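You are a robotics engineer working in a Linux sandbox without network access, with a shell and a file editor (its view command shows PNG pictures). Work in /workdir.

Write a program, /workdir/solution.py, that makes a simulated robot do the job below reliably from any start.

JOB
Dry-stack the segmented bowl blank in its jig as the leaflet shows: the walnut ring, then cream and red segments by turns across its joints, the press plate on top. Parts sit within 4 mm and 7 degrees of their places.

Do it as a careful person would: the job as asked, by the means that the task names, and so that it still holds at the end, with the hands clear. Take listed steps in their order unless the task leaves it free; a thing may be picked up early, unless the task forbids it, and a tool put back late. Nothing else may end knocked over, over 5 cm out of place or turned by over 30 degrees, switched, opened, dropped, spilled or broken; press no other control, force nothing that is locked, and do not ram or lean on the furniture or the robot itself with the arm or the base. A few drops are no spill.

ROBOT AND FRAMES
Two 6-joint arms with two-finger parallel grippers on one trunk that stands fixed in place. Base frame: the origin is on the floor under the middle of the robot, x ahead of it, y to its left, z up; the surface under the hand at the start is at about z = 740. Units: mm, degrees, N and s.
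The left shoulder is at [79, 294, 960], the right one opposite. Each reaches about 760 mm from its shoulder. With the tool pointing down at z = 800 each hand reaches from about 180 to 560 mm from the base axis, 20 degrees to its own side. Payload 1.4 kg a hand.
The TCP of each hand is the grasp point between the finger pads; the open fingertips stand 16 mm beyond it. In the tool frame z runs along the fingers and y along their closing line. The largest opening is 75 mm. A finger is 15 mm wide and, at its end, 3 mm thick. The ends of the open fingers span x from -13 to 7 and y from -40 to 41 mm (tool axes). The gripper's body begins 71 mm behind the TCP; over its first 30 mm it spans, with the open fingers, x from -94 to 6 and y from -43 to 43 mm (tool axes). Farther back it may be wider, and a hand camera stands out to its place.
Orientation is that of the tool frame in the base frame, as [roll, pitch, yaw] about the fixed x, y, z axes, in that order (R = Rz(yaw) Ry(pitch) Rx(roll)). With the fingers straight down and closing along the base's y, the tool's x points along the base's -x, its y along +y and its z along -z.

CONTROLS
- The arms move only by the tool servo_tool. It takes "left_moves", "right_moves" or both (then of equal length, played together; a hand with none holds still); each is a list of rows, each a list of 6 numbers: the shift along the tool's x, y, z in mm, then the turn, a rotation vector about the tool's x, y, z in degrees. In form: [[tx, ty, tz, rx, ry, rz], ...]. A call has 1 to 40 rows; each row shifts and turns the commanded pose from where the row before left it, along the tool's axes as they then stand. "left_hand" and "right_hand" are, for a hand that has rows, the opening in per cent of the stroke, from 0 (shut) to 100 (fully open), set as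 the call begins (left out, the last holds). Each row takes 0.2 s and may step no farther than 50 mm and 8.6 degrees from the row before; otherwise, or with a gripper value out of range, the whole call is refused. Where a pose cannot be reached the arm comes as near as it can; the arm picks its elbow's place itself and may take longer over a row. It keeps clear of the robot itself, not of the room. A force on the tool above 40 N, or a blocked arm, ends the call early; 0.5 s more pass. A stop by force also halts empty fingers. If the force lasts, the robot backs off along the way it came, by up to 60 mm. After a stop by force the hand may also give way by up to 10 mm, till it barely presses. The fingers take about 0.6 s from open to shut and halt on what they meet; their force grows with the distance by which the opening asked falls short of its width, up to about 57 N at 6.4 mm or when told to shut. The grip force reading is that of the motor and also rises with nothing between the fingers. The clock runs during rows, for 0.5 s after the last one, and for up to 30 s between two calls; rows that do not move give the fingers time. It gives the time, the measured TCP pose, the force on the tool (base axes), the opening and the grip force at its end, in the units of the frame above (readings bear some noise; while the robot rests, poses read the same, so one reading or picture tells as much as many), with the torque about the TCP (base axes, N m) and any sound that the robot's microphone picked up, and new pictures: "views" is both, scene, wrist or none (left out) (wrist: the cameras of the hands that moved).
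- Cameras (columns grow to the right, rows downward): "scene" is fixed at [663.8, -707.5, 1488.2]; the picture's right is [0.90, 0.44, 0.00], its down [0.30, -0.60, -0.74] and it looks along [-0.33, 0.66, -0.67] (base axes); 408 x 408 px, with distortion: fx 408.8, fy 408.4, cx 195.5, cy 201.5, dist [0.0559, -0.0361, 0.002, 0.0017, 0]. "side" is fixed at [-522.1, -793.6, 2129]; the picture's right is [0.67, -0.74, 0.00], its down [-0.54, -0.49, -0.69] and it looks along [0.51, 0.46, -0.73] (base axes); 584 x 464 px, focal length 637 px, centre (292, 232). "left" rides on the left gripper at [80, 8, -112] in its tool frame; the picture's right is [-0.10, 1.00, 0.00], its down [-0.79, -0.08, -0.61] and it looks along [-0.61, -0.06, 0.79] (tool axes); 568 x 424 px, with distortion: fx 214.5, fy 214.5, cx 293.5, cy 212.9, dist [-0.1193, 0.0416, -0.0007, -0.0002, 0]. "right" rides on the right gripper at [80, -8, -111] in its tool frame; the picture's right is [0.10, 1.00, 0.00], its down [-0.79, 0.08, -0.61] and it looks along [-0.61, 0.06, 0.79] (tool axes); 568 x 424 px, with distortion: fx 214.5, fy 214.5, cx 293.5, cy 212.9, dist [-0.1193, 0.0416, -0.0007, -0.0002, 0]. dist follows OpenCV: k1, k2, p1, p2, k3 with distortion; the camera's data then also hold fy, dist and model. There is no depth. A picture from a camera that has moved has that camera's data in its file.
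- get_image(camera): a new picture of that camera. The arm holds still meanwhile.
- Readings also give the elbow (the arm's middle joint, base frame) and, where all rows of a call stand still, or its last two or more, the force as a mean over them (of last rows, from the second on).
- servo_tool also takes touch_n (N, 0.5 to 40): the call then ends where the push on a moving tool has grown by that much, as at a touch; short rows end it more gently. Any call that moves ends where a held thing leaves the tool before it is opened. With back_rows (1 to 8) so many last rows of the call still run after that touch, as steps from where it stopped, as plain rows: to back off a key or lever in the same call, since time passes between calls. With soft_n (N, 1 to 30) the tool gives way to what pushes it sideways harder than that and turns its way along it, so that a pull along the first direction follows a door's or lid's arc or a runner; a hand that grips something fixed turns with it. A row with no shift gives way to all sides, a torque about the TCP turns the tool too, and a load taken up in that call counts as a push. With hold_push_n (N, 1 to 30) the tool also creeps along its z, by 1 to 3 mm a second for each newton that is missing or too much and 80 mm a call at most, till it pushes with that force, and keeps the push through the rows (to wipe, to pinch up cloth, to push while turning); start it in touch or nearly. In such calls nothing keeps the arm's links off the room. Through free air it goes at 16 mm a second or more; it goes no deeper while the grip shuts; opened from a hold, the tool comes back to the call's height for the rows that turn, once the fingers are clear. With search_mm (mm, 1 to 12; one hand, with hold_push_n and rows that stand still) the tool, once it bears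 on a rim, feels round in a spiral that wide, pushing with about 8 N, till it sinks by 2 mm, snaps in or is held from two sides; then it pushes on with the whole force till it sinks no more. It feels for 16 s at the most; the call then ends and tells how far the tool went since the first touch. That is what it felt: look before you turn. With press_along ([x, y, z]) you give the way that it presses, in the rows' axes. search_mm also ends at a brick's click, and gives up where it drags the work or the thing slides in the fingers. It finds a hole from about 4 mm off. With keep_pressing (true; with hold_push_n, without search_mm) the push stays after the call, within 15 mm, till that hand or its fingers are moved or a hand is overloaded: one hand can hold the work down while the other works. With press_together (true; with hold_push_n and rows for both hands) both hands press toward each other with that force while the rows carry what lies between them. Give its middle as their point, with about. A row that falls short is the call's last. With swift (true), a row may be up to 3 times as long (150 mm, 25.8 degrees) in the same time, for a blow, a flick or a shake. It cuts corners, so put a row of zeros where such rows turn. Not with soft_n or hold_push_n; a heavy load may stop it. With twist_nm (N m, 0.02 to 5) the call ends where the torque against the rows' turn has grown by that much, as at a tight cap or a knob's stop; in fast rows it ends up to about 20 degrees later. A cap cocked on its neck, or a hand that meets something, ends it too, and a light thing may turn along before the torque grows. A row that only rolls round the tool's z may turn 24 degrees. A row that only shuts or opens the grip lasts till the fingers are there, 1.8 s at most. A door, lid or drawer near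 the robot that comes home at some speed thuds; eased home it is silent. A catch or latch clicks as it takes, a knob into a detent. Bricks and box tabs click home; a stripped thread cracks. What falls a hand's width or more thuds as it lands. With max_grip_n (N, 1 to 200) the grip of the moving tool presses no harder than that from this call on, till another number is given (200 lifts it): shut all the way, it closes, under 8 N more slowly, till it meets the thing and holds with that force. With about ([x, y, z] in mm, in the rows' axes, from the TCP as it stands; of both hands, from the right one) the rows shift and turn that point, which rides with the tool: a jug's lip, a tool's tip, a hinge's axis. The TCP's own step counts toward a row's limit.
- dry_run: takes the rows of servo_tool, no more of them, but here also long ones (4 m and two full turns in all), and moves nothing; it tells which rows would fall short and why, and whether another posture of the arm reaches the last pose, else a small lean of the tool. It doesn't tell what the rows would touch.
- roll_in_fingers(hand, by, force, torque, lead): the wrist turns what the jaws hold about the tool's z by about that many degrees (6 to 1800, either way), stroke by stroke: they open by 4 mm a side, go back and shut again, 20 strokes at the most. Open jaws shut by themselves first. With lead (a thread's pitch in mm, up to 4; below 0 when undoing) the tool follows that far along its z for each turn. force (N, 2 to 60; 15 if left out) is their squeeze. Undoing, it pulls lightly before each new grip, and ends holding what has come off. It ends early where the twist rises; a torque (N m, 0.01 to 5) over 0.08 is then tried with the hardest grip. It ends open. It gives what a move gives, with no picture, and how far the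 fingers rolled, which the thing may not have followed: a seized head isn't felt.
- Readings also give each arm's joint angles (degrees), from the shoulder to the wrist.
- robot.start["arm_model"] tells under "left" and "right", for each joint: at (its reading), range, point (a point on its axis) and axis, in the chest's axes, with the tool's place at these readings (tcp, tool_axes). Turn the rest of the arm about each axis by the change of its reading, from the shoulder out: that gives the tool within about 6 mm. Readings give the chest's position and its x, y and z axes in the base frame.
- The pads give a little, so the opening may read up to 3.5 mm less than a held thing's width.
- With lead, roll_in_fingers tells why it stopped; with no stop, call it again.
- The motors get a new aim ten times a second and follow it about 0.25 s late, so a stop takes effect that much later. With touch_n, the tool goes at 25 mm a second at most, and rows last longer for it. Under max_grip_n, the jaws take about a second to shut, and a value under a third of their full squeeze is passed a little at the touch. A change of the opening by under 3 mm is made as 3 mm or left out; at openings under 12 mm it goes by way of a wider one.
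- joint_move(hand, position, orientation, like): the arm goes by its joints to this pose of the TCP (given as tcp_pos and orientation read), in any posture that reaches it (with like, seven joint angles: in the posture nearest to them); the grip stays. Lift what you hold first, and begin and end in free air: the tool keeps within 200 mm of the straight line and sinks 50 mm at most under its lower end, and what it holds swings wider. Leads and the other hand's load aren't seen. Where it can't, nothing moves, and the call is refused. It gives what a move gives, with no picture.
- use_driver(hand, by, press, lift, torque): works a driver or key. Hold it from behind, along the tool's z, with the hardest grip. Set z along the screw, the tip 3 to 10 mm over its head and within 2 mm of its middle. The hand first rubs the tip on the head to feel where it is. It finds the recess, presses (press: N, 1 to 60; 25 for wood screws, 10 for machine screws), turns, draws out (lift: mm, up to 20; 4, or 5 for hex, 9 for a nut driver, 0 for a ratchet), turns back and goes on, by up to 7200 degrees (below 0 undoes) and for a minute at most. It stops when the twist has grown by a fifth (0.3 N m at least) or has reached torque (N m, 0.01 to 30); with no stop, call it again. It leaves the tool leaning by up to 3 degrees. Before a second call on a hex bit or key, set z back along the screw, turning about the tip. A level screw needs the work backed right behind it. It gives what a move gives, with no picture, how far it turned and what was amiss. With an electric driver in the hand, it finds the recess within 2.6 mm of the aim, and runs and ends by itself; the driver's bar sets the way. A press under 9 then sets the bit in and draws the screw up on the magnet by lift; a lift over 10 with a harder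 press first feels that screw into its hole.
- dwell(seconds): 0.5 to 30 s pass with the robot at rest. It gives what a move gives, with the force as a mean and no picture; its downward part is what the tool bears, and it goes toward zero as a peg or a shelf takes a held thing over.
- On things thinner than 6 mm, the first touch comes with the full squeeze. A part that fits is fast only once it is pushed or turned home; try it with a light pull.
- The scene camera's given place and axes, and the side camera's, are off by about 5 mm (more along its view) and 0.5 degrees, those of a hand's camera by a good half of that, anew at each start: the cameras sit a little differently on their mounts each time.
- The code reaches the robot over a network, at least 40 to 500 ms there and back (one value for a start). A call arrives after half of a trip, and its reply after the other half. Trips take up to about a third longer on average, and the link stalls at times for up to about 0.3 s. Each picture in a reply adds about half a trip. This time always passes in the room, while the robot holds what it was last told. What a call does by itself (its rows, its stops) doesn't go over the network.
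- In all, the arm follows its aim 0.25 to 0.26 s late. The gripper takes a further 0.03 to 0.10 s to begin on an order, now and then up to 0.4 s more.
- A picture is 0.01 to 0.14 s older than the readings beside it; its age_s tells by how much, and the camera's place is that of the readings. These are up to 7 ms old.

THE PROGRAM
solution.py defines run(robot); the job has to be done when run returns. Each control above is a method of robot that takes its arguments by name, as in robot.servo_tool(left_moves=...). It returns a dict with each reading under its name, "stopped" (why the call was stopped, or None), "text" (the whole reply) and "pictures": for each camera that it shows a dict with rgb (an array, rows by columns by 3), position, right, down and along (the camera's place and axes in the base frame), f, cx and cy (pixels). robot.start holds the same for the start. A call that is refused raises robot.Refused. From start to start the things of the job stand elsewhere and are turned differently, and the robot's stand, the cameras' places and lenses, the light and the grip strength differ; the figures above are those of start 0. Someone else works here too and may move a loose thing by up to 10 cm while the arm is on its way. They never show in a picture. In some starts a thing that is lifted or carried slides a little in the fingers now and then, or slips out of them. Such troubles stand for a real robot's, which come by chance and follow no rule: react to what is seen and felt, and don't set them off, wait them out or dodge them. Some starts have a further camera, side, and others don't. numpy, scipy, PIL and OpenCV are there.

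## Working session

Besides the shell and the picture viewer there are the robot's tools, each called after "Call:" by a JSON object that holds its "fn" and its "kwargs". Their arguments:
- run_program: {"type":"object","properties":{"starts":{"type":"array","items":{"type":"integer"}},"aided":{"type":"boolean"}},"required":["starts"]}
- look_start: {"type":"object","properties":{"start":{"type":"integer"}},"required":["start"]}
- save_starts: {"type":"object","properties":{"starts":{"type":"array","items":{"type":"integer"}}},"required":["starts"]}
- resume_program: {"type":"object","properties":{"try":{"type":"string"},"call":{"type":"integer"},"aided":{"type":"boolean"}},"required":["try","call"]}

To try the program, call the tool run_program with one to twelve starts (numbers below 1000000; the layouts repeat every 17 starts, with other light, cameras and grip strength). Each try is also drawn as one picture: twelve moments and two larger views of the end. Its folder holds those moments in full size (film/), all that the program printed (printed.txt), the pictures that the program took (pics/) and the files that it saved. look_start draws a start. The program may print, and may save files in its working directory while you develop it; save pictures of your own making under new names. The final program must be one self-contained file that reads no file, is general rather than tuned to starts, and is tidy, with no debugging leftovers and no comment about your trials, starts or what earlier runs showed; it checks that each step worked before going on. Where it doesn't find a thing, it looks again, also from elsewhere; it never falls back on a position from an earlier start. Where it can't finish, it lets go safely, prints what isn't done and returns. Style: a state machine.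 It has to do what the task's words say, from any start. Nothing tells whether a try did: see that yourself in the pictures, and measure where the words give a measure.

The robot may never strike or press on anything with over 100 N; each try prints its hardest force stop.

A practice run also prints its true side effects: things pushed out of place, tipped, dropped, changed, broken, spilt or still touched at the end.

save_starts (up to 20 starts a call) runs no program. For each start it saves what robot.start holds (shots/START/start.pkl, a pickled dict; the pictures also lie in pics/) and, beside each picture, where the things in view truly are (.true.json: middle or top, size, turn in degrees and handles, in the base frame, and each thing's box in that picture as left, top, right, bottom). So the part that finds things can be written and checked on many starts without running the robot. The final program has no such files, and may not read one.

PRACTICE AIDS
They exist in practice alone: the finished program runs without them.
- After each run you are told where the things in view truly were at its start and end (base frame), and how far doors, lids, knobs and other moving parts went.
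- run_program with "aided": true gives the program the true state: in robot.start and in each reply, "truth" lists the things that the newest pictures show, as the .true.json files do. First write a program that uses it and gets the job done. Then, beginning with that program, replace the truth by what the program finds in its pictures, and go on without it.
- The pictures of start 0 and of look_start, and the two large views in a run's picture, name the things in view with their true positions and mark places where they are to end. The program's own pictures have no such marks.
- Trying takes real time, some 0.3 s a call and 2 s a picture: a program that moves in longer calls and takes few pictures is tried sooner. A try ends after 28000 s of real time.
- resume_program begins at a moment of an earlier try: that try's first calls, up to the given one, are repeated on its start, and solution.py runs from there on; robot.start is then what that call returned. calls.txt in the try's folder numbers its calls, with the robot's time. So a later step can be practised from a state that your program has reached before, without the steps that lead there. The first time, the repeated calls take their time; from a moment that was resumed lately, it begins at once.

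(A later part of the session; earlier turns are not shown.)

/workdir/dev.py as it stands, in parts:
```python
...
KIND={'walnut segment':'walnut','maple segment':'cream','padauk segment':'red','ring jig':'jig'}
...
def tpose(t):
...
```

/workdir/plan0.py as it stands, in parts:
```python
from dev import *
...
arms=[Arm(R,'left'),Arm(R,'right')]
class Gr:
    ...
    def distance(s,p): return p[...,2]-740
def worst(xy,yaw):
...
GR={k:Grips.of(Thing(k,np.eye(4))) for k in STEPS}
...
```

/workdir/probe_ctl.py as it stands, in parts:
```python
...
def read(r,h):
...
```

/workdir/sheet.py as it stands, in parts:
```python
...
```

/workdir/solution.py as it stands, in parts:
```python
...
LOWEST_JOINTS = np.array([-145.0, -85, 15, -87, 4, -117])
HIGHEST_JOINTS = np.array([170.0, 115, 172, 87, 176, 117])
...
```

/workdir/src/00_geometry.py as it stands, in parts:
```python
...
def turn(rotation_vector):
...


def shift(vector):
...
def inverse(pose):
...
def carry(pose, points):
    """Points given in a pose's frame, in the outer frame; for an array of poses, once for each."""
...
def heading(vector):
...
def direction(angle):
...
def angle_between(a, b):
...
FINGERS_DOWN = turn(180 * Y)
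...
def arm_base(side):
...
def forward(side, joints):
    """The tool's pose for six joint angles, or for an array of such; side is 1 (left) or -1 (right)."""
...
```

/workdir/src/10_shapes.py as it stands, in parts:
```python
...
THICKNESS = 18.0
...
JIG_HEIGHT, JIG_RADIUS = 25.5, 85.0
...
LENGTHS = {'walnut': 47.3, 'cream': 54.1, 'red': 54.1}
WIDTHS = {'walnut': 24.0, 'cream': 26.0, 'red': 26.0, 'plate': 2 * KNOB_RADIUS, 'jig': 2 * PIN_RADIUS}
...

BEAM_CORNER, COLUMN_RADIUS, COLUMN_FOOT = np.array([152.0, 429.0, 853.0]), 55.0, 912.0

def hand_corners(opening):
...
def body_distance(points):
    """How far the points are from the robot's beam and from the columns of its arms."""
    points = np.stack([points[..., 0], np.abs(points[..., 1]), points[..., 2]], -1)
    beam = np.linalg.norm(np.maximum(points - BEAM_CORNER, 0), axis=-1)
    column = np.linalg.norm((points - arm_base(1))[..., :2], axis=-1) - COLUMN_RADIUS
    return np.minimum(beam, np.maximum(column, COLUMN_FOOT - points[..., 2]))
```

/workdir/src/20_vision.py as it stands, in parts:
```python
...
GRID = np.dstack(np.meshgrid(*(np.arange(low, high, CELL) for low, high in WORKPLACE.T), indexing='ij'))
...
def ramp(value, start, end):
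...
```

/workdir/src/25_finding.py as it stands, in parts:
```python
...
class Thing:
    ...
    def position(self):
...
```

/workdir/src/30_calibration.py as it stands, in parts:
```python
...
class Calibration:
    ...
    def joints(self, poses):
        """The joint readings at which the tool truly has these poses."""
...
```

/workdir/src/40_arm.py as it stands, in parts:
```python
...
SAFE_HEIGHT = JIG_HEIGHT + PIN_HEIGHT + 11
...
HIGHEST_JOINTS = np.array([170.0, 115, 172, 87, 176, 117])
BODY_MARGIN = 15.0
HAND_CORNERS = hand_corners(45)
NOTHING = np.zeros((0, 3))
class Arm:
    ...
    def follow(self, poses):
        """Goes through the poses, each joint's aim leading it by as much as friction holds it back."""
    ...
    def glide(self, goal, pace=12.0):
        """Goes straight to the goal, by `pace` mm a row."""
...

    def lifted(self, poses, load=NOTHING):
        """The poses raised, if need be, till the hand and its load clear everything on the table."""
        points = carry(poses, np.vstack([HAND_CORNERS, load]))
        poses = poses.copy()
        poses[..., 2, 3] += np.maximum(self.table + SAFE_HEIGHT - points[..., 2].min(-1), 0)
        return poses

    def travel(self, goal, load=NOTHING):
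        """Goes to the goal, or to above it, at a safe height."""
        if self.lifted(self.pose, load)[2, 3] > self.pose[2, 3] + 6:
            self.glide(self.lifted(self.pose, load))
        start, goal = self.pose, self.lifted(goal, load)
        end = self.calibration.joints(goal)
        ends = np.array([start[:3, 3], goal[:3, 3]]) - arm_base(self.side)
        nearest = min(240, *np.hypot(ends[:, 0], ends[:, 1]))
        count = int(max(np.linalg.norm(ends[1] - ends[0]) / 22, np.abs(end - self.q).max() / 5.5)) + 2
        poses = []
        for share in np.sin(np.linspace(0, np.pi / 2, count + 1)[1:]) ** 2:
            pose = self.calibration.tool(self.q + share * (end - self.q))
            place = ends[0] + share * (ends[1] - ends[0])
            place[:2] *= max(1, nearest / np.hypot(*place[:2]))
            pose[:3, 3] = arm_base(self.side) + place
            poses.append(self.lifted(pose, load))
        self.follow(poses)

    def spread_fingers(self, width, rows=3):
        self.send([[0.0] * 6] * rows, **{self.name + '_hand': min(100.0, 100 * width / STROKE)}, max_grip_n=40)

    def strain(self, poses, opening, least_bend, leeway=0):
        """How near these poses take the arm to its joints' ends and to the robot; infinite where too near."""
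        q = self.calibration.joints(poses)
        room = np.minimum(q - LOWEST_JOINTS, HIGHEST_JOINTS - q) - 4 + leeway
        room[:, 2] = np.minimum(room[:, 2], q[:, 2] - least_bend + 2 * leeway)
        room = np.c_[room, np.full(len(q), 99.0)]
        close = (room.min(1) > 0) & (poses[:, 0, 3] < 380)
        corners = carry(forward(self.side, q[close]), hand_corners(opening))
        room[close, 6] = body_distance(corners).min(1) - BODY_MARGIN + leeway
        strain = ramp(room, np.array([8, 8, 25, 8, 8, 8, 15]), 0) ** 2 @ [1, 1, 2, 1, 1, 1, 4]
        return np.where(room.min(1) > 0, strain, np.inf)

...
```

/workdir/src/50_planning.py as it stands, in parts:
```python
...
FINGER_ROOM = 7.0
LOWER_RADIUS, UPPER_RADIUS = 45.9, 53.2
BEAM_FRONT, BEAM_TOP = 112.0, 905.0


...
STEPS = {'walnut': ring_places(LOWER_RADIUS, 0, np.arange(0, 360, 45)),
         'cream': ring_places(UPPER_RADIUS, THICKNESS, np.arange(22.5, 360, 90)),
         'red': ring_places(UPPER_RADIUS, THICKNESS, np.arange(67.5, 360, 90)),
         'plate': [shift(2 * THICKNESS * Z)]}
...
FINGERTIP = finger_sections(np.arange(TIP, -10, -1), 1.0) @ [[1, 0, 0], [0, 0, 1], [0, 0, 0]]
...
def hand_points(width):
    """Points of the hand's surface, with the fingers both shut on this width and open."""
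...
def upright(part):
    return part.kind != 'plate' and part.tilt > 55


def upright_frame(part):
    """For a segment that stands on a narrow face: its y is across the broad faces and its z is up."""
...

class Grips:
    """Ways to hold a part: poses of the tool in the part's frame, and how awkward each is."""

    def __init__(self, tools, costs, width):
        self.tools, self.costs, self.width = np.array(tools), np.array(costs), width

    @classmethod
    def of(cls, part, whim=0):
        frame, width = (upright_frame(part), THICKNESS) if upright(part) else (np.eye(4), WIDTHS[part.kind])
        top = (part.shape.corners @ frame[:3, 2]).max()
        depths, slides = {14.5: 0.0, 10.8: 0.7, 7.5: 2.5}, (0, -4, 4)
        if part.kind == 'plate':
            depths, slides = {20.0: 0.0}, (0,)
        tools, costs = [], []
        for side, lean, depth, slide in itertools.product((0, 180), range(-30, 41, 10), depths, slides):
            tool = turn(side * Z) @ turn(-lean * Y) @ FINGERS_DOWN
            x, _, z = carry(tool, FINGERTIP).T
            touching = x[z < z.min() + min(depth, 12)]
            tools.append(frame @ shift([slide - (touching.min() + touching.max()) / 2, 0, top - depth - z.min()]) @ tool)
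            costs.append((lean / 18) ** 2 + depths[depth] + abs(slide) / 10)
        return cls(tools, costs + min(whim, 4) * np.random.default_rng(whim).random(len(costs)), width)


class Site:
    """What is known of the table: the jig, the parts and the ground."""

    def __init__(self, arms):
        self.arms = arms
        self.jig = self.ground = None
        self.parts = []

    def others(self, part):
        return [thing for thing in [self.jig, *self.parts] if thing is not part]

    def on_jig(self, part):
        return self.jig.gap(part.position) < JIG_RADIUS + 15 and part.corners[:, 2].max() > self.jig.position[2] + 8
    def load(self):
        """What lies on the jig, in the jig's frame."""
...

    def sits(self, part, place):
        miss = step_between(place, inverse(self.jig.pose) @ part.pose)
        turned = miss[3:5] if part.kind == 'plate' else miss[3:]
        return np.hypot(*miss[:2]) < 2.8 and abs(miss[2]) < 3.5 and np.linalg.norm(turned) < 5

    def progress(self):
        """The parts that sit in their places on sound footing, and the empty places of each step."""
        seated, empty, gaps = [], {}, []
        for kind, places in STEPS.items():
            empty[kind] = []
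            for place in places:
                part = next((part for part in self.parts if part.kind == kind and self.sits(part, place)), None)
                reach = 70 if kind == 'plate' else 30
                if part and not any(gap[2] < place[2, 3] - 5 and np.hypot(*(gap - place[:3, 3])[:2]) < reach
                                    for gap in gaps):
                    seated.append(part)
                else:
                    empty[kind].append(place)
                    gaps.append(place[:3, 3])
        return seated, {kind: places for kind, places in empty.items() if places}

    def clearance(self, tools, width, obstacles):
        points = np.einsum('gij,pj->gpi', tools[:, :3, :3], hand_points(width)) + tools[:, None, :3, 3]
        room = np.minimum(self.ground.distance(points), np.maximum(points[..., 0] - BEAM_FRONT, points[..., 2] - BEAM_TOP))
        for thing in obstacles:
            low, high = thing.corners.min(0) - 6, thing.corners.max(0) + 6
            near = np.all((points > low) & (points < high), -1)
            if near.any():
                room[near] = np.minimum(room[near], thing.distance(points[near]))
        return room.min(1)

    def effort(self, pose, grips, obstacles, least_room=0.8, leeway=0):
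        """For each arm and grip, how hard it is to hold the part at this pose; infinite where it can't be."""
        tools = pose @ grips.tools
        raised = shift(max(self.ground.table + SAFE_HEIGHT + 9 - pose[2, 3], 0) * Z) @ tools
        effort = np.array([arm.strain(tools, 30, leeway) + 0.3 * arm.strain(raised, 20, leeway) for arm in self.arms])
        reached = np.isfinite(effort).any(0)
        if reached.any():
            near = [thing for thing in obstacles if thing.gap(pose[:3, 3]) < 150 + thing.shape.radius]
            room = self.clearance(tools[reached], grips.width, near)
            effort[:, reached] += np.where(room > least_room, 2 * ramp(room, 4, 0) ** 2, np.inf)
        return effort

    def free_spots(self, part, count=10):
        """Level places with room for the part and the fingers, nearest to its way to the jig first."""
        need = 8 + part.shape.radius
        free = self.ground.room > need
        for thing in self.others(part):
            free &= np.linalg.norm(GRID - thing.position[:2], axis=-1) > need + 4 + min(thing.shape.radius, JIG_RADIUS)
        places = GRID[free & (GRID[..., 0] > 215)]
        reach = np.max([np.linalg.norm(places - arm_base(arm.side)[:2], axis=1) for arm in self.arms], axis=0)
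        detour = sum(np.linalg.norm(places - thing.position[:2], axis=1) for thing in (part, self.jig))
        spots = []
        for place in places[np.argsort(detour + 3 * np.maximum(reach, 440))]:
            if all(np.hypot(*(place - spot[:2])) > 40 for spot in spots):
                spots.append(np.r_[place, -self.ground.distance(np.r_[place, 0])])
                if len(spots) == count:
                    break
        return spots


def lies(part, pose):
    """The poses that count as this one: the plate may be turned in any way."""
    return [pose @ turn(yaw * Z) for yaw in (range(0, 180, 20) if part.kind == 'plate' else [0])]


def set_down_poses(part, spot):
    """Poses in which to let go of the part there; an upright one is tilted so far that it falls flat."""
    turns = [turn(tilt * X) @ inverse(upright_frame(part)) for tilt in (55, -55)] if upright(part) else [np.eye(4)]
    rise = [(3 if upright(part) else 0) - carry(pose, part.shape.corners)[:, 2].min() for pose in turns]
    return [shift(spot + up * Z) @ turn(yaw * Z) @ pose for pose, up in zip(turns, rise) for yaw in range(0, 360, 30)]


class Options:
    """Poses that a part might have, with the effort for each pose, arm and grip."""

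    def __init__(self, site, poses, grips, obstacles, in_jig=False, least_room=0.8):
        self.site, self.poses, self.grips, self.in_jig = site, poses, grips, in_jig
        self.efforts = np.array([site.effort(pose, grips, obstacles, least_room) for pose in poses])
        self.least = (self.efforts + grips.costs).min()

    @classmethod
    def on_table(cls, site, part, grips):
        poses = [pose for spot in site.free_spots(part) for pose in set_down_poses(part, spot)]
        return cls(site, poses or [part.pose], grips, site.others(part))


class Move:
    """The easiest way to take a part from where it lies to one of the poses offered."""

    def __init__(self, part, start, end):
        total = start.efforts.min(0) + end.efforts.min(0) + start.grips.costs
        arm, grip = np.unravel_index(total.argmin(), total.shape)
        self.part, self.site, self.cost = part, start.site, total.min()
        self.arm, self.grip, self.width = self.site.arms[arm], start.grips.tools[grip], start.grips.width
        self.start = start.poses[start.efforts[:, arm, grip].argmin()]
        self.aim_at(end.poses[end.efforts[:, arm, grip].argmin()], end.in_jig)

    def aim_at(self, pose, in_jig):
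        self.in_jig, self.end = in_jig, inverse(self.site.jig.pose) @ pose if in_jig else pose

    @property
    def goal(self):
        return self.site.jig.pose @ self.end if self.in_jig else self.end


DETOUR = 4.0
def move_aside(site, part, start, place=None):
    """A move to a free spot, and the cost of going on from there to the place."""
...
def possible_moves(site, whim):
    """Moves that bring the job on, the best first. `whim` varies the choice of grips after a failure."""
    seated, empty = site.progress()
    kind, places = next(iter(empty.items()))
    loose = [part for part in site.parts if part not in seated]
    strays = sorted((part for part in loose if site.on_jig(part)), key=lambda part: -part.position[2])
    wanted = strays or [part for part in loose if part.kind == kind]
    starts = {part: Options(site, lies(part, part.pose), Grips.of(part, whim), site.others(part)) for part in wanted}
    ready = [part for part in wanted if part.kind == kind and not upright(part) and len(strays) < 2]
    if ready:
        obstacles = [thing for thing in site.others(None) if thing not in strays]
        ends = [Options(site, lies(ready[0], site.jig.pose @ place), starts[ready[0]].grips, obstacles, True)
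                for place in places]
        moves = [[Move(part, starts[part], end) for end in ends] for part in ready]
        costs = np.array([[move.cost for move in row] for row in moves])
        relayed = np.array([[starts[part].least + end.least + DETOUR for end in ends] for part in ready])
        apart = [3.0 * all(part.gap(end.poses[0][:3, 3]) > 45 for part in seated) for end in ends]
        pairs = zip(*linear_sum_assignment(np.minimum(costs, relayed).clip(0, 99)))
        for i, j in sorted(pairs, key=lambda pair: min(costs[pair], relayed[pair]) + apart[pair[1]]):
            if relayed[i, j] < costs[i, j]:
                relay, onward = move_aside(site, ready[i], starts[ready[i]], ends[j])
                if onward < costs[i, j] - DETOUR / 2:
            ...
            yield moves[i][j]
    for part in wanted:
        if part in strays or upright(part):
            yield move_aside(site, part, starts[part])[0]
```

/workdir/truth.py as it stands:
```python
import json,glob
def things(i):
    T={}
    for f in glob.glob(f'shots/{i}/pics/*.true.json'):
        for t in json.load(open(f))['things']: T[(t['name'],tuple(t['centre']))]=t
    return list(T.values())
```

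```bash
cd /workdir && python - <<'E'
p='src/40_arm.py'; s=open(p).read()
a=s.index("    def travel"); b=s.index("    def spread_fingers")
s=s[:a]+'''    def travel(self, goal, load=NOTHING):
        """Goes to the goal, or to above it, at a safe height and clear of the robot."""
        if self.lifted(self.pose, load)[2, 3] > self.pose[2, 3] + 6:
            self.glide(self.lifted(self.pose, load))
        start, goal = self.pose, self.lifted(goal, load)
        end = self.calibration.joints(goal)
        ends = np.array([start[:3, 3], goal[:3, 3]]) - arm_base(self.side)
        nearest = min(240, *np.hypot(ends[:, 0], ends[:, 1]))
        count = int(max(np.linalg.norm(ends[1] - ends[0]) / 22, np.abs(end - self.q).max() / 5.5)) + 2
        poses = []
        for share in np.sin(np.linspace(0, np.pi / 2, count + 1)[1:-1]) ** 2:
            pose = self.calibration.tool(self.q + share * (end - self.q))
            place = ends[0] + share * (ends[1] - ends[0])
            place[:2] *= max(1, nearest / np.hypot(*place[:2]))
            pose[:3, 3] = arm_base(self.side) + place
            pose = self.lifted(pose, load)
            while self.body_room(self.calibration.joints(pose), self.opening) < 6:
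                pose = shift(3 * X) @ pose
            poses.append(pose)
        self.follow(poses + [goal])

'''+s[b:]
s=s.replace('''    def strain(self''','''    def body_room(self, q, opening):
        """How much nearer to the robot the hand may come at these joint angles."""
        return body_distance(carry(forward(self.side, q), hand_corners(opening))).min(-1) - BODY_MARGIN

    def strain(self''')
s=s.replace("""        corners = carry(forward(self.side, q[close]), hand_corners(opening))
        room[close, 6] = body_distance(corners).min(1) - BODY_MARGIN + leeway
""","""        room[close, 6] = self.body_room(q[close], opening) + leeway
""")
open(p,'w').write(s)

p='src/50_planning.py'; s=open(p).read()
s=s.replace("BEAM_FRONT, BEAM_TOP = 112.0, 905.0\n","JIG_NEAREST, JIG_FARTHEST, LONGEST_DRAW = 295.0, 525.0, 44.0\n")
s=s.replace("""    return part.kind != 'plate' and part.tilt > 55""","""    return part.kind in LENGTHS and part.tilt > 55""")
a=s.index("    @classmethod\n    def of("); b=s.index("class Site")
s=s[:a]+'''    @classmethod
    def of(cls, part, whim=0):
        """Across a segment, or on the knob or pin of something round."""
        if part.kind not in LENGTHS:
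            return cls.across(part, np.eye(4), WIDTHS[part.kind], {20.0 if part.kind == 'plate' else 12.0: 0}, [0], whim)
        frame, width = (upright_frame(part), THICKNESS) if upright(part) else (np.eye(4), WIDTHS[part.kind])
        return cls.across(part, frame, width, SEGMENT_DEPTHS, [0, -4, 4, -9, 9], whim)

    @classmethod
    def endwise(cls, part, whim=0):
        """On a segment's two sharp corners, for one that leaves no room at its sides."""
        frame = shift((WIDTHS[part.kind] / 2 - 3) * Y) @ turn(90 * Z)
        return cls.across(part, frame, LENGTHS[part.kind], SEGMENT_DEPTHS, [0], whim)

    @classmethod
    def across(cls, part, frame, width, depths, slides, whim):
        """The fingers close along the frame's y, with their tips at various depths below the top."""
        top = (part.shape.corners @ frame[:3, 2]).max()
        tools, costs = [], []
        for side, lean, depth, slide in itertools.product((0, 180), range(-30, 41, 10), depths, slides):
            tool = turn(side * Z) @ turn(-lean * Y) @ FINGERS_DOWN
            x, _, z = carry(tool, FINGERTIP).T
            touching = x[z < z.min() + min(depth, 12)]
            tools.append(frame @ shift([slide - (touching.min() + touching.max()) / 2, 0, top - depth - z.min()]) @ tool)
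            costs.append((lean / 18) ** 2 + depths[depth] + (slide / 6) ** 2)
        return cls(tools, costs + min(whim, 4) * np.random.default_rng(whim).random(len(costs)), width)


'''+s[b:]
s=s.replace("class Grips:","SEGMENT_DEPTHS = {14.5: 0.0, 10.8: 0.7, 7.5: 2.5}  # with their costs\n\n\nclass Grips:")
s=s.replace('''    def sits(self, part, place):''','''    def levelled(self, part):
        """The pose of a segment that lies flat on the jig or on the lower ring, with its true height; else None."""
        pose = inverse(self.jig.pose) @ part.pose
        for height in (0.5 * THICKNESS, 1.5 * THICKNESS):
            if part.kind in LENGTHS and self.on_jig(part) and part.tilt < 6 and abs(pose[2, 3] - height) < 4.5:
                return self.jig.pose @ shift([*pose[:2, 3], height]) @ turn(heading(pose[:3, 0]) * Z)
        return None

    def covered(self, part):
        return any(other.position[2] > part.position[2] + 6 and other.gap(part.position) < other.shape.radius + 5
                   for other in self.parts)

    def way_into_reach(self):
        """The shift that brings the jig to where the hands can work all round it; None if it is there."""
        def excess(place):
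            reach = min(np.hypot(*(place - arm_base(arm.side))[:2]) for arm in self.arms)
            return max(reach - JIG_FARTHEST, JIG_NEAREST - place[0], 0)

        def free(place):
            rim = place + (JIG_RADIUS + 3) * np.c_[COMPASS, 0 * COMPASS[:, 0]]
            return (np.ptp(self.ground.distance(rim)) < 1
                    and all(self.on_jig(part) or part.gap(place) > JIG_RADIUS + part.shape.radius for part in self.parts))

        here = self.jig.position
        ways = [length * direction(angle) for length in (20, 32, LONGEST_DRAW) for angle in range(0, 360, 15)]
        ways = [way for way in ways if excess(here + way) < excess(here) - 12 and free(here + way)]
        return min(ways, key=lambda way: excess(here + way), default=None)

    def sits(self, part, place):''')
s=s.replace("""        return seated, {kind: places for kind, places in empty.items() if places}
""","""        return seated, {kind: places for kind, places in empty.items() if places}

    def next_step(self):
        return next(iter(self.progress()[1]), None)
""")
s=s.replace("""        points = np.einsum('gij,pj->gpi', tools[:, :3, :3], hand_points(width)) + tools[:, None, :3, 3]
        room = np.minimum(self.ground.distance(points), np.maximum(points[..., 0] - BEAM_FRONT, points[..., 2] - BEAM_TOP))
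""","""        points = carry(tools, hand_points(width))
        room = self.ground.distance(points)
""")
s=s.replace("""        effort = np.array([arm.strain(tools, 30, leeway) + 0.3 * arm.strain(raised, 20, leeway) for arm in self.arms])
""","""        opening = grips.width + 2 * FINGER_ROOM
        effort = np.array([arm.strain(tools, opening, 30, leeway) + 0.3 * arm.strain(raised, opening, 20, leeway)
                           for arm in self.arms])
""")
s=s.replace("(GRID[..., 0] > 215)","(GRID[..., 0] > 245)")
s=s.replace('''    """The poses that count as this one: the plate may be turned in any way."""
    return [pose @ turn(yaw * Z) for yaw in (range(0, 180, 20) if part.kind == 'plate' else [0])]''',
'''    """The poses that count as this one: what is round may be turned in any way."""
    return [pose @ turn(yaw * Z) for yaw in ([0] if part.kind in LENGTHS else range(0, 180, 20))]''')
s=s.replace("""    for part in wanted:
        if part in strays or upright(part):
            yield move_aside(site, part, starts[part])[0]
""","""    for part in wanted:
        if part in strays or upright(part):
            yield move_aside(site, part, starts[part])[0]
    for part in wanted:
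        if part.kind in LENGTHS and not upright(part) and np.isinf(starts[part].least):
            yield move_aside(site, part, Options(site, [part.pose], Grips.endwise(part, whim), site.others(part)))[0]
""")
open(p,'w').write(s)
E
cat > plan2.py <<'E'
from plan0 import *
for i in (1,3,4,6,9,12,15):
    S=Site(arms); S.ground=Gr(); S.jig=Thing('jig',shift([600,0,765.5])); out=''
    for t in things(i):
        if t['centre'][0]<240:
            p=Thing(KIND[t['name']],tpose(t)); S.parts=[p]
            out+=f"{p.kind[0]}{p.position[:2].round()} {[round(Options(S,[p.pose],g,[]).least,1) for g in(Grips.of(p),Grips.endwise(p))]}  ".replace('np.float64','')
    print(i,out)
for xy,yaw in(((570,34),0),((570,34),20),((530,55),0),((530,55),20),((545,0),10),((510,0),10),((280,100),0),((250,100),10)):
    o=worst(xy,yaw); print(xy,'low',o[:8].min(1).round(1),'up',o[8:].min(1).round(1))
E
python plan2.py; python plan0.py | cut -c1-130
```

```text
1 w[210. 308.] [(4.5), (4.4)]  
3 w[203. 318.] [(3.9), (inf)]  w[236. 452.] [(0.0), (0.0)]  w[223. 552.] [(0.0), (0.0)]  r[ 230. -168.] [(0.3), (0.3)]  
4 c[ 224. -112.] [(0.4), (0.3)]  
6 w[216. 355.] [(2.9), (1.2)]  w[223. 445.] [(0.1), (0.3)]  w[230. 535.] [(0.0), (0.0)]  c[ 234. -129.] [(0.3), (1.4)]  r[ 217. -246.] [(0.3), (4.0)]  
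9 w[193. 368.] [(4.5), (inf)]  w[230. 448.] [(0.0), (0.3)]  w[214. 509.] [(0.0), (0.0)]  c[ 198. -111.] [(inf), (4.5)]  r[ 184. -198.] [(10.8), (inf)]  
12 w[220. 329.] [(1.6), (1.2)]  w[234. 397.] [(0.3), (0.5)]  w[223. 478.] [(0.3), (0.0)]  c[ 232. -193.] [(0.3), (1.7)]  r[ 236. -273.] [(0.3), (0.2)]  
15 w[189. 325.] [(7.8), (inf)]  w[224. 436.] [(0.3), (0.3)]  w[230. 526.] [(0.0), (0.0)]  c[ 198. -107.] [(6.8), (3.2)]  r[ 183. -205.] [(inf), (inf)]  
(570, 34) low [inf 4.1 3.  3.6 2.9 3.7 4.1 6. ] up [6.2 1.4 1.4 3.5 2.8 2.9 2.8 inf]
(570, 34) low [7.  3.9 2.7 4.1 2.7 3.9 4.4 inf] up [3.7 0.8 2.2 5.  1.8 1.5 2.9 inf]
(530, 55) low [inf 2.4 1.7 1.1 1.4 2.3 3.  4.2] up [2.9 0.3 0.3 2.8 1.3 0.1 1.3 5.4]
(530, 55) low [3.9 2.3 1.4 1.1 1.4 2.3 3.9 6.1] up [1.6 0.1 0.9 3.1 0.6 0.2 2.2 inf]
(545, 0) low [inf 3.9 2.4 2.7 2.2 2.4 2.8 4.3] up [4.3 1.3 1.5 2.8 1.7 0.4 1.3 inf]
(510, 0) low [5.2 2.3 1.7 1.1 1.4 1.4 2.3 3.7] up [2.8 0.3 0.1 1.3 1.3 0.3 0.4 5. ]
(280, 100) low [1.1 1.1 1.1 1.1 1.1 1.1 1.1 1.1] up [0.1 0.1 0.1 0.1 0.1 0.1 0.1 0.1]
(250, 100) low [ 1.1  1.1  1.1  4.2 10.7  1.1  1.1  1.1] up [0.1 0.1 6.3 0.1 0.1 inf 0.1 0.1]
0 [455.0, 64.0] low [1.3 1.4 1.1 1.1 1.1 1.1 1.1 1.4] up [0.2 0.1 0.1 0.3 0.3 0.1 0.1 0.1] right 7 left 8 0.7
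1 [401.0, 99.0] low [1.1 1.1 1.1 1.1 1.1 1.1 1.1 1.1] up [0.1 0.1 0.1 0.1 0.1 0.1 0.1 0.1] right 7 left 8 0.9
2 [387.0, 141.0] low [1.1 1.1 1.1 1.1 1.1 1.1 1.1 1.1] up [0.1 0.1 0.1 0.1 0.1 0.1 0.1 0.1] right 6 left 8 0.8
3 [342.0, 136.0] low [1.1 1.1 1.1 1.1 1.1 1.1 1.1 1.1] up [0.1 0.1 0.1 0.1 0.1 0.1 0.1 0.1] right 7 left 8 0.9
4 [398.0, 107.0] low [1.1 1.1 1.1 1.1 1.1 1.1 1.1 1.1] up [0.1 0.1 0.1 0.1 0.1 0.1 0.1 0.1] right 6 left 8 0.8
5 [430.0, 122.0] low [1.1 1.1 1.1 1.1 1.1 1.1 1.1 1.1] up [0.1 0.1 0.1 0.1 0.1 0.1 0.1 0.1] right 6 left 8 0.7
6 [347.0, 110.0] low [1.1 1.1 1.1 1.1 1.1 1.1 1.1 1.1] up [0.1 0.1 0.1 0.1 0.1 0.1 0.1 0.1] right 7 left 8 0.9
7 [456.0, 138.0] low [1.1 1.1 1.1 1.1 1.1 1.1 1.1 1.1] up [0.1 0.1 0.1 0.1 0.1 0.1 0.1 0.1] right 6 left 8 0.6
8 [430.0, 122.0] low [1.1 1.1 1.1 1.1 1.1 1.1 1.1 1.1] up [0.1 0.1 0.1 0.1 0.1 0.1 0.1 0.1] right 6 left 8 0.7
9 [316.0, 142.0] low [1.1 1.1 1.1 1.1 1.1 1.1 1.1 1.1] up [0.1 0.1 0.1 0.1 0.1 0.1 0.1 0.1] right 7 left 8 0.9
10 [452.0, 3.0] low [1.1 1.1 1.1 1.1 1.4 1.9 2.3 1.4] up [0.1 0.1 0.3 0.6 0.1 0.1 1.4 0.3] right 7 left 7 0.6
11 [408.0, 129.0] low [1.1 1.1 1.1 1.1 1.1 1.1 1.1 1.1] up [0.1 0.1 0.1 0.1 0.1 0.1 0.1 0.1] right 6 left 8 0.8
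12 [315.0, 97.0] low [1.1 1.1 1.1 1.1 1.1 1.1 1.1 1.1] up [0.1 0.1 0.1 0.1 0.1 0.1 0.1 0.1] right 7 left 8 1.0
13 [504.0, 32.0] low [2.3 3.9 3.9 2.3 1.4 1.1 1.4 1.2] up [1.6 1.3 0.1 0.1 5.1 0.4 0.1 1.2] right 7 left 7 0.5
14 [450.0, 73.0] low [1.4 1.1 1.4 1.1 1.1 1.1 1.1 1.1] up [0.1 0.3 0.1 0.1 0.2 0.1 0.1 0.3] right 7 left 8 0.7
15 [332.0, 98.0] low [1.1 1.1 1.1 1.1 1.1 1.1 1.1 1.1] up [0.1 0.1 0.1 0.1 0.1 0.1 0.1 0.1] right 7 left 8 0.9
16 [480.0, 22.0] low [1.4 2.3 3.9 2.  1.4 1.1 1.1 1.1] up [1.3 1.3 0.1 0.1 2.8 0.3 0.1 0.3] right 6 left 7 0.5
```

```bash
cd /workdir && cat > body5.py <<'E'
from dev import *
o=pickle.load(open('runs/013_start12/dry.pkl','rb'))
T=np.array([(P[r-1]+P[r])/2 for t,s,P,r,why in o if r and r>8 and 'body' in why])
H=hand_corners(75); p=carry(T,H); d=body_distance(p); k=d.argmin(1); pts=p[np.arange(len(p)),k]; d=d.min(1)
for lo,hi in((730,760),(760,780),(780,800),(800,820),(820,840),(840,880)):
    m=(pts[:,2]>lo)&(pts[:,2]<=hi); print(lo,m.sum(),np.percentile(d[m],[0,10,50,90,100]).round(1) if m.any() else '')
# lowest-x points of hands at poses that were still OK
OK=np.array([P[r-1] if r else P[-1] for t,s,P,r,why in o if (r is None or r>8) and not t[1]]); p=carry(OK,H).reshape(-1,3); p=p[np.abs(p[:,1])<420]
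for z in range(735,880,10):
    m=(p[:,2]>=z)&(p[:,2]<z+10); print(z,np.sort(p[m,0])[:4].round(0),end=' | ')
E
python body5.py
```

```text
730 6 [0.  0.  0.8 4.4 5.9]
760 8 [ 0.   0.5  2.3 15.3 31.3]
780 23 [ 1.2  4.3  7.5 12.8 30.3]
800 43 [ 2.6  5.7 10.2 12.7 30.6]
820 154 [ 0.   7.2  9.9 13.1 29.5]
840 594 [ 0.   6.7 10.3 13.4 26.3]
735 [159. 159. 161. 161.] | 745 [150. 151. 152. 156.] | 755 [142. 143. 147. 148.] | 765 [147. 148. 152. 152.] | 775 [155. 155. 156. 156.] | 785 [158. 159. 159. 160.] | 795 [159. 159. 159. 160.] | 805 [161. 161. 161. 162.] | 815 [152. 159. 160. 161.] | 825 [150. 157. 160. 160.] | 835 [149. 150. 159. 159.] | 845 [144. 146. 146. 148.] | 855 [58. 71. 71. 74.] | 865 [41. 44. 62. 63.] | 875 [59. 61. 66. 66.] | 
```

```bash
cd /workdir && python - <<'E'
p='src/10_shapes.py'; s=open(p).read()
s=s.replace("BEAM_CORNER, COLUMN_RADIUS, COLUMN_FOOT = np.array([152.0, 429.0, 853.0]), 55.0, 912.0","BEAM = np.array([[-150.0, -429.0, 792.0], [152.0, 429.0, 853.0]])\nCOLUMN_RADIUS, COLUMN_FOOT = 55.0, 912.0")
s=s.replace("np.linalg.norm(np.maximum(points - BEAM_CORNER, 0), axis=-1)","np.linalg.norm(points - points.clip(*BEAM), axis=-1)")
open(p,'w').write(s)
p='src/40_arm.py'; s=open(p).read()
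s=s.replace("BODY_MARGIN = 15.0","BODY_MARGIN = 14.0")
open(p,'w').write(s)
E
cat > plan2.py <<'E'
from plan0 import *
for i in (1,3,9,15):
    S=Site(arms); S.ground=Gr(); S.jig=Thing('jig',shift([600,0,765.5])); out=''
    for t in things(i):
        if t['centre'][0]<212:
            p=Thing(KIND[t['name']],shift(-9*Z)@tpose(t)); S.parts=[p]
            out+=f"{p.kind[0]}{p.position[:2].round()} {[round(min(Options(S,[p.pose@turn(s*r*X)],g,[]).least for s in(1,-1)),1) for g,r in((Grips.of(p),0),(Grips.endwise(p),0),(Grips.of(p),5),(Grips.of(p),10))]}  ".replace('np.float64','')
    print(i,out)
E
python plan2.py
```

```text
1 w[210. 308.] [(5.6), (4.7), (4.3), (4.0)]  
3 w[203. 318.] [(3.5), (inf), (2.8), (1.8)]  
9 w[193. 368.] [(2.5), (inf), (2.9), (2.8)]  c[ 198. -111.] [(inf), (2.0), (inf), (6.7)]  r[ 184. -198.] [(8.2), (inf), (7.6), (6.7)]  
15 w[189. 325.] [(6.1), (inf), (5.5), (3.8)]  c[ 198. -107.] [(6.2), (2.6), (4.4), (3.2)]  r[ 183. -205.] [(inf), (inf), (inf), (inf)]  
```

```bash
cd /workdir && cat > plan3.py <<'E'
from plan0 import *
t=[t for t in things(15) if abs(t['centre'][0]-183)<1][0]; print(t)
p=Thing('red',shift(-9*Z)@tpose(t)); a=arms[1]; H=hand_corners(40)
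for name,g in(('side',Grips.of(p)),('end',Grips.endwise(p))):
  for r in(0,-10,10):
    T=p.pose@turn(r*X)@g.tools; q=a.calibration.joints(T); room=a.body_room(q,g.width+14); jr=np.minimum(q-LOWEST_JOINTS,HIGHEST_JOINTS-q).min(1)
    up=shift(89*Z)@T; q2=a.calibration.joints(up); room2=a.body_room(q2,g.width+14)
    i=np.argmax(np.minimum(np.minimum(room,room2),jr-4)); P=carry(T[i],H); k=body_distance(P).argmin()
    print(name,r,'room',room[i].round(1),room2[i].round(1),'jr',jr[i].round(1),q[i].round(0),'lean',round(angle_between(T[i,:3,2],-Z)),'pt',H[k],P[k].round(0))
E
python plan3.py
```

```text
{'name': 'padauk segment', 'centre': [183.0, -205.0, 758.0], 'size': [54.0, 26.0, 18.0], 'yaw': 52.0, 'tilt': 0, 'foot_top_z': [749.0, 767.0]}
side 0 room -4.7 -6.9 jr 39.3 [ 44.  38. 124.  48.  93.  -7.] lean 30 pt [  7.  42. -42.] [ 163. -163.  806.]
side -10 room 1.4 -2.8 jr 42.0 [ 38.  31. 130.  41.  85. -17.] lean 22 pt [  7.  42. -42.] [ 168. -173.  815.]
side 10 room -13.2 -7.6 jr 39.8 [ 49.  38. 124.  47. 100.   2.] lean 31 pt [  8.  45. -52.] [ 154. -151.  807.]
end 0 room -4.4 -7.9 jr 25.7 [  8.  21. 146.  26.  76.  44.] lean 20 pt [  7.  -38.5 -34. ] [ 171. -244.  801.]
end -10 room -2.2 -5.7 jr 26.2 [  7.  22. 146.  26.  76.  44.] lean 20 pt [  7.  -38.5 -34. ] [ 173. -246.  799.]
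end 10 room -8.9 -12.5 jr 24.7 [  9.  21. 147.  26.  75.  45.] lean 20 pt [  7.  -38.5 -34. ] [ 166. -241.  802.]
```

```bash
cd /workdir && python - <<'E'
p='src/40_arm.py'; s=open(p).read()
a=s.index("    def lifted"); b=s.index("    def spread_fingers")
s=s[:a]+'''    def lifted(self, pose, load=NOTHING):
        """The pose raised till hand and load clear everything on the table, clear of the robot and in reach."""
        lowest = carry(pose, np.vstack([HAND_CORNERS, load]))[:, 2].min()
        pose = shift(max(self.table + SAFE_HEIGHT - lowest, 0) * Z) @ pose
        for _ in range(20):
            q = self.calibration.joints(pose)
            if self.body_room(q, self.opening) < 6:
                pose = shift(3 * X) @ pose
            elif q[2] < 28:
                pose = shift(-3 * direction(-self.side * q[0])) @ pose
            else:
                break
        return pose

    def travel(self, goal, load=NOTHING):
        """Goes to the goal, or to above it, at a safe height."""
        if self.lifted(self.pose, load)[2, 3] > self.pose[2, 3] + 6:
            self.glide(self.lifted(self.pose, load))
        start, goal = self.pose, self.lifted(goal, load)
        end = self.calibration.joints(goal)
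        ends = np.array([start[:3, 3], goal[:3, 3]]) - arm_base(self.side)
        nearest = min(240, *np.hypot(ends[:, 0], ends[:, 1]))
        count = int(max(np.linalg.norm(ends[1] - ends[0]) / 22, np.abs(end - self.q).max() / 5.5)) + 2
        poses = []
        for share in np.sin(np.linspace(0, np.pi / 2, count + 1)[1:]) ** 2:
            pose = self.calibration.tool(self.q + share * (end - self.q))
            place = ends[0] + share * (ends[1] - ends[0])
            place[:2] *= max(1, nearest / np.hypot(*place[:2]))
            pose[:3, 3] = arm_base(self.side) + place
            poses.append(self.lifted(pose, load))
        self.follow(poses)

'''+s[b:]
open(p,'w').write(s)

p='src/50_planning.py'; s=open(p).read()
a=s.index("    def effort("); b=s.index("    def free_spots")
s=s[:a]+'''    def effort(self, pose, grips, obstacles, way_in=25 * Z, least_room=0.8, leeway=0):
        """For each arm and grip, how hard it is to hold the part at this pose; infinite where it can't be."""
        tools, opening = pose @ grips.tools, grips.width + 2 * FINGER_ROOM
        effort = np.array([arm.strain(tools, opening, 30, leeway)
                           + 0.3 * arm.strain(shift(way_in) @ tools, opening, 24, leeway) for arm in self.arms])
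        reached = np.isfinite(effort).any(0)
        if reached.any():
            near = [thing for thing in obstacles if thing.gap(pose[:3, 3]) < 150 + thing.shape.radius]
            room = self.clearance(tools[reached], grips.width, near)
            effort[:, reached] += np.where(room > least_room, 2 * ramp(room, 4, 0) ** 2, np.inf)
        return effort

'''+s[b:]
a=s.index("def lies(")
s=s[:a]+'''def set_down_poses(part, spot):
    """Poses in which to let go of the part there; an upright one is tilted so far that it falls flat."""
    turns = [turn(tilt * X) @ inverse(upright_frame(part)) for tilt in (55, -55)] if upright(part) else [np.eye(4)]
    rise = [(3 if upright(part) else 0) - carry(pose, part.shape.corners)[:, 2].min() for pose in turns]
    return [shift(spot + up * Z) @ turn(yaw * Z) @ pose for pose, up in zip(turns, rise) for yaw in range(0, 360, 30)]


# Skews are changes of a part's pose that do no harm, with their costs. What is round may be turned in any way.
# A segment that is hard to get at is gripped askew, or set down on its inner edge to fall flat.
SPINS = [(turn(yaw * Z), 0.0) for yaw in range(0, 180, 20)]
GRIP_SKEWS = [(turn([roll, 0, yaw]), (abs(roll) + abs(yaw)) / 8) for roll in (0, 10, -10) for yaw in (0, 12, -12)]
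PLACE_SKEWS = [(shift([0, -0.06 * tilt, 0.2 * tilt]) @ turn(tilt * X), tilt / 3) for tilt in (0, 3, 6, 9)]
WAY_INTO_RING = 9 * Y + 22 * Z
AWKWARD, DETOUR = 4.0, 4.0


class Options:
    """Poses that a part might have, each with its skew, and the effort for each pose, arm and grip."""

    def __init__(self, site, choices, grips, obstacles, in_jig=False):
        self.site, self.grips, self.in_jig = site, grips, in_jig
        self.poses, self.skews, costs = zip(*choices)
        self.efforts = np.array([cost + site.effort(pose @ skew, grips, obstacles,
                                                    pose[:3, :3] @ WAY_INTO_RING if in_jig else 25 * Z)
                                 for pose, skew, cost in choices])
        self.least = (self.efforts + grips.costs).min()

    @classmethod
    def at(cls, site, part, pose, grips, obstacles, in_jig=False):
        """The part at one pose, skewed only if it is awkward otherwise."""
        skews = SPINS if part.kind not in LENGTHS else PLACE_SKEWS if in_jig else GRIP_SKEWS
        plain = cls(site, [(pose, *skews[0])], grips, obstacles, in_jig)
        if plain.least < AWKWARD and skews is not SPINS:
            return plain
        return cls(site, [(pose, *skew) for skew in skews], grips, obstacles, in_jig)

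    @classmethod
    def on_table(cls, site, part, grips, fallback):
        """The part at free spots, the first ones preferred; failing these, at the fallback pose."""
        choices = [(pose, np.eye(4), 0.1 * rank) for rank, spot in enumerate(site.free_spots(part))
                   for pose in set_down_poses(part, spot)]
        return cls(site, choices + [(fallback, np.eye(4), 30.0)], grips, site.others(part))


class Move:
    """The easiest way to take a part from where it lies to one of the poses offered."""

    def __init__(self, part, start, end):
        total = start.efforts.min(0) + end.efforts.min(0) + start.grips.costs
        arm, grip = np.unravel_index(total.argmin(), total.shape)
        self.part, self.site, self.cost = part, start.site, total.min()
        self.arm, self.grip, self.width = self.site.arms[arm], start.grips.tools[grip], start.grips.width
        self.origin, self.reach = part.pose, start.skews[start.efforts[:, arm, grip].argmin()] @ self.grip
        self.aim_at(end, end.efforts[:, arm, grip].argmin())

    def aim_at(self, options, choice):
        self.choice, self.in_jig, self.skew = choice, options.in_jig, options.skews[choice]
        self.end = (inverse(self.site.jig.pose) if self.in_jig else np.eye(4)) @ options.poses[choice]

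    def goal(self, offset=0 * Z):
        """The part's pose at its end, or off it: along its place's axes in the jig, else along the base's."""
        if self.in_jig:
            return self.site.jig.pose @ self.end @ shift(offset) @ self.skew
        return shift(offset) @ self.end


def move_aside(site, part, start, place=None):
    """A move to a free spot, and the cost of going on from there to the place."""
    spots = Options.on_table(site, part, start.grips, part.pose)
    onward = np.zeros(len(spots.poses))
    if place:
        onward = (spots.efforts + place.efforts.min(0) + start.grips.costs).min((1, 2))
    spots.efforts += onward[:, None, None]
    move = Move(part, start, spots)
    return move, onward[move.choice]


def possible_moves(site, whim):
    """Moves that bring the job on, the best first. `whim` varies the choice of grips after a failure."""
    seated, empty = site.progress()
    kind, places = next(iter(empty.items()))
    loose = [part for part in site.parts if part not in seated]
    strays = sorted((part for part in loose if site.on_jig(part)), key=lambda part: -part.position[2])
    wanted = strays or [part for part in loose if part.kind == kind]
    starts = {part: Options.at(site, part, part.pose, Grips.of(part, whim), site.others(part)) for part in wanted}
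    ready = [part for part in wanted if part.kind == kind and not upright(part) and len(strays) < 2]
    if ready:
        obstacles = [thing for thing in site.others(None) if thing not in strays]
        ends = [Options.at(site, ready[0], site.jig.pose @ place, starts[ready[0]].grips, obstacles, True)
                for place in places]
        moves = [[Move(part, starts[part], end) for end in ends] for part in ready]
        costs = np.array([[move.cost for move in row] for row in moves])
        relayed = np.array([[starts[part].least + end.least + DETOUR for end in ends] for part in ready])
        apart = [3.0 * all(part.gap(end.poses[0][:3, 3]) > 45 for part in seated) for end in ends]
        pairs = zip(*linear_sum_assignment(np.minimum(costs, relayed).clip(0, 99)))
        for i, j in sorted(pairs, key=lambda pair: min(costs[pair], relayed[pair]) + apart[pair[1]]):
            if relayed[i, j] < costs[i, j]:
                relay, onward = move_aside(site, ready[i], starts[ready[i]], ends[j])
                if onward < costs[i, j] - DETOUR / 2:
                    yield relay
            yield moves[i][j]
    for part in wanted:
        if part in strays or upright(part):
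            yield move_aside(site, part, starts[part])[0]
    for part in wanted:
        if part.kind in LENGTHS and not upright(part) and np.isinf(starts[part].least):
            start = Options.at(site, part, part.pose, Grips.endwise(part, whim), site.others(part))
            yield move_aside(site, part, start)[0]
'''
open(p,'w').write(s)
E
cat > plan2.py <<'E'
from plan0 import *
for i in (1,3,9,15):
    S=Site(arms); S.ground=Gr(); S.jig=Thing('jig',shift([600,0,765.5])); out=''
    for t in things(i):
        if t['centre'][0]<212:
            p=Thing(KIND[t['name']],shift(-9*Z)@tpose(t)); S.parts=[p]
            out+=f"{p.kind[0]}{p.position[:2].round()} {[round(Options.at(S,p,p.pose,g,[]).least,1) for g in(Grips.of(p),Grips.endwise(p))]}  ".replace('np.float64','')
    print(i,out)
def worst(xy,yaw):
    S=Site(arms); S.ground=Gr(); S.jig=Thing('jig',shift([*xy,765.5])@turn(yaw*Z)); out=[]
    for ring in (['walnut'],['cream','red'],['plate']):
        new=[Thing(k,S.jig.pose@p) for k in ring for p in STEPS[k]]; S.parts+=new
        out+=[Options.at(S,p,p.pose,GR[p.kind],S.others(p),True).least for p in new]
    return np.array(out)
for xy in((570,34),(530,55),(545,0),(504,32),(480,22),(280,100),(250,100)):
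    o=np.array([worst(xy,yaw) for yaw in(0,11,22,33)]); print(xy,'low',o[:,:8].max(1).round(1),'up',o[:,8:16].max(1).round(1),o[0,16].round(1))
E
python plan2.py
```

```text
1 w[210. 308.] [(5.3), (3.2)]  
3 w[203. 318.] [(3.1), (4.5)]  
9 w[193. 368.] [(2.1), (inf)]  c[ 198. -111.] [(8.0), (1.6)]  r[ 184. -198.] [(5.8), (inf)]  
15 w[189. 325.] [(4.3), (inf)]  c[ 198. -107.] [(4.3), (2.2)]  r[ 183. -205.] [(9.8), (5.8)]  
(570, 34) low [inf 8.5 8.7 inf] up [9.  inf inf 8.9] 2.8
(530, 55) low [5.3 5.6 6.1 7.2] up [5.5 8.2 4.9 5. ] 0.6
(545, 0) low [9.2 7.3 6.  7.1] up [5.1 7.4 inf 7.5] 2.8
(504, 32) low [4.5 3.9 4.  5. ] up [3.4 4.6 4.4 3.1] 0.3
(480, 22) low [3.9 2.6 3.1 3.9] up [2.8 3.  3.2 2.3] 0.0
(280, 100) low [1.1 1.1 1.1 1.1] up [0.1 0.2 0.1 0.2] 0.0
(250, 100) low [inf 6.2 6.3 5.9] up [7.3 8.1 inf 8.1] 0.0
```

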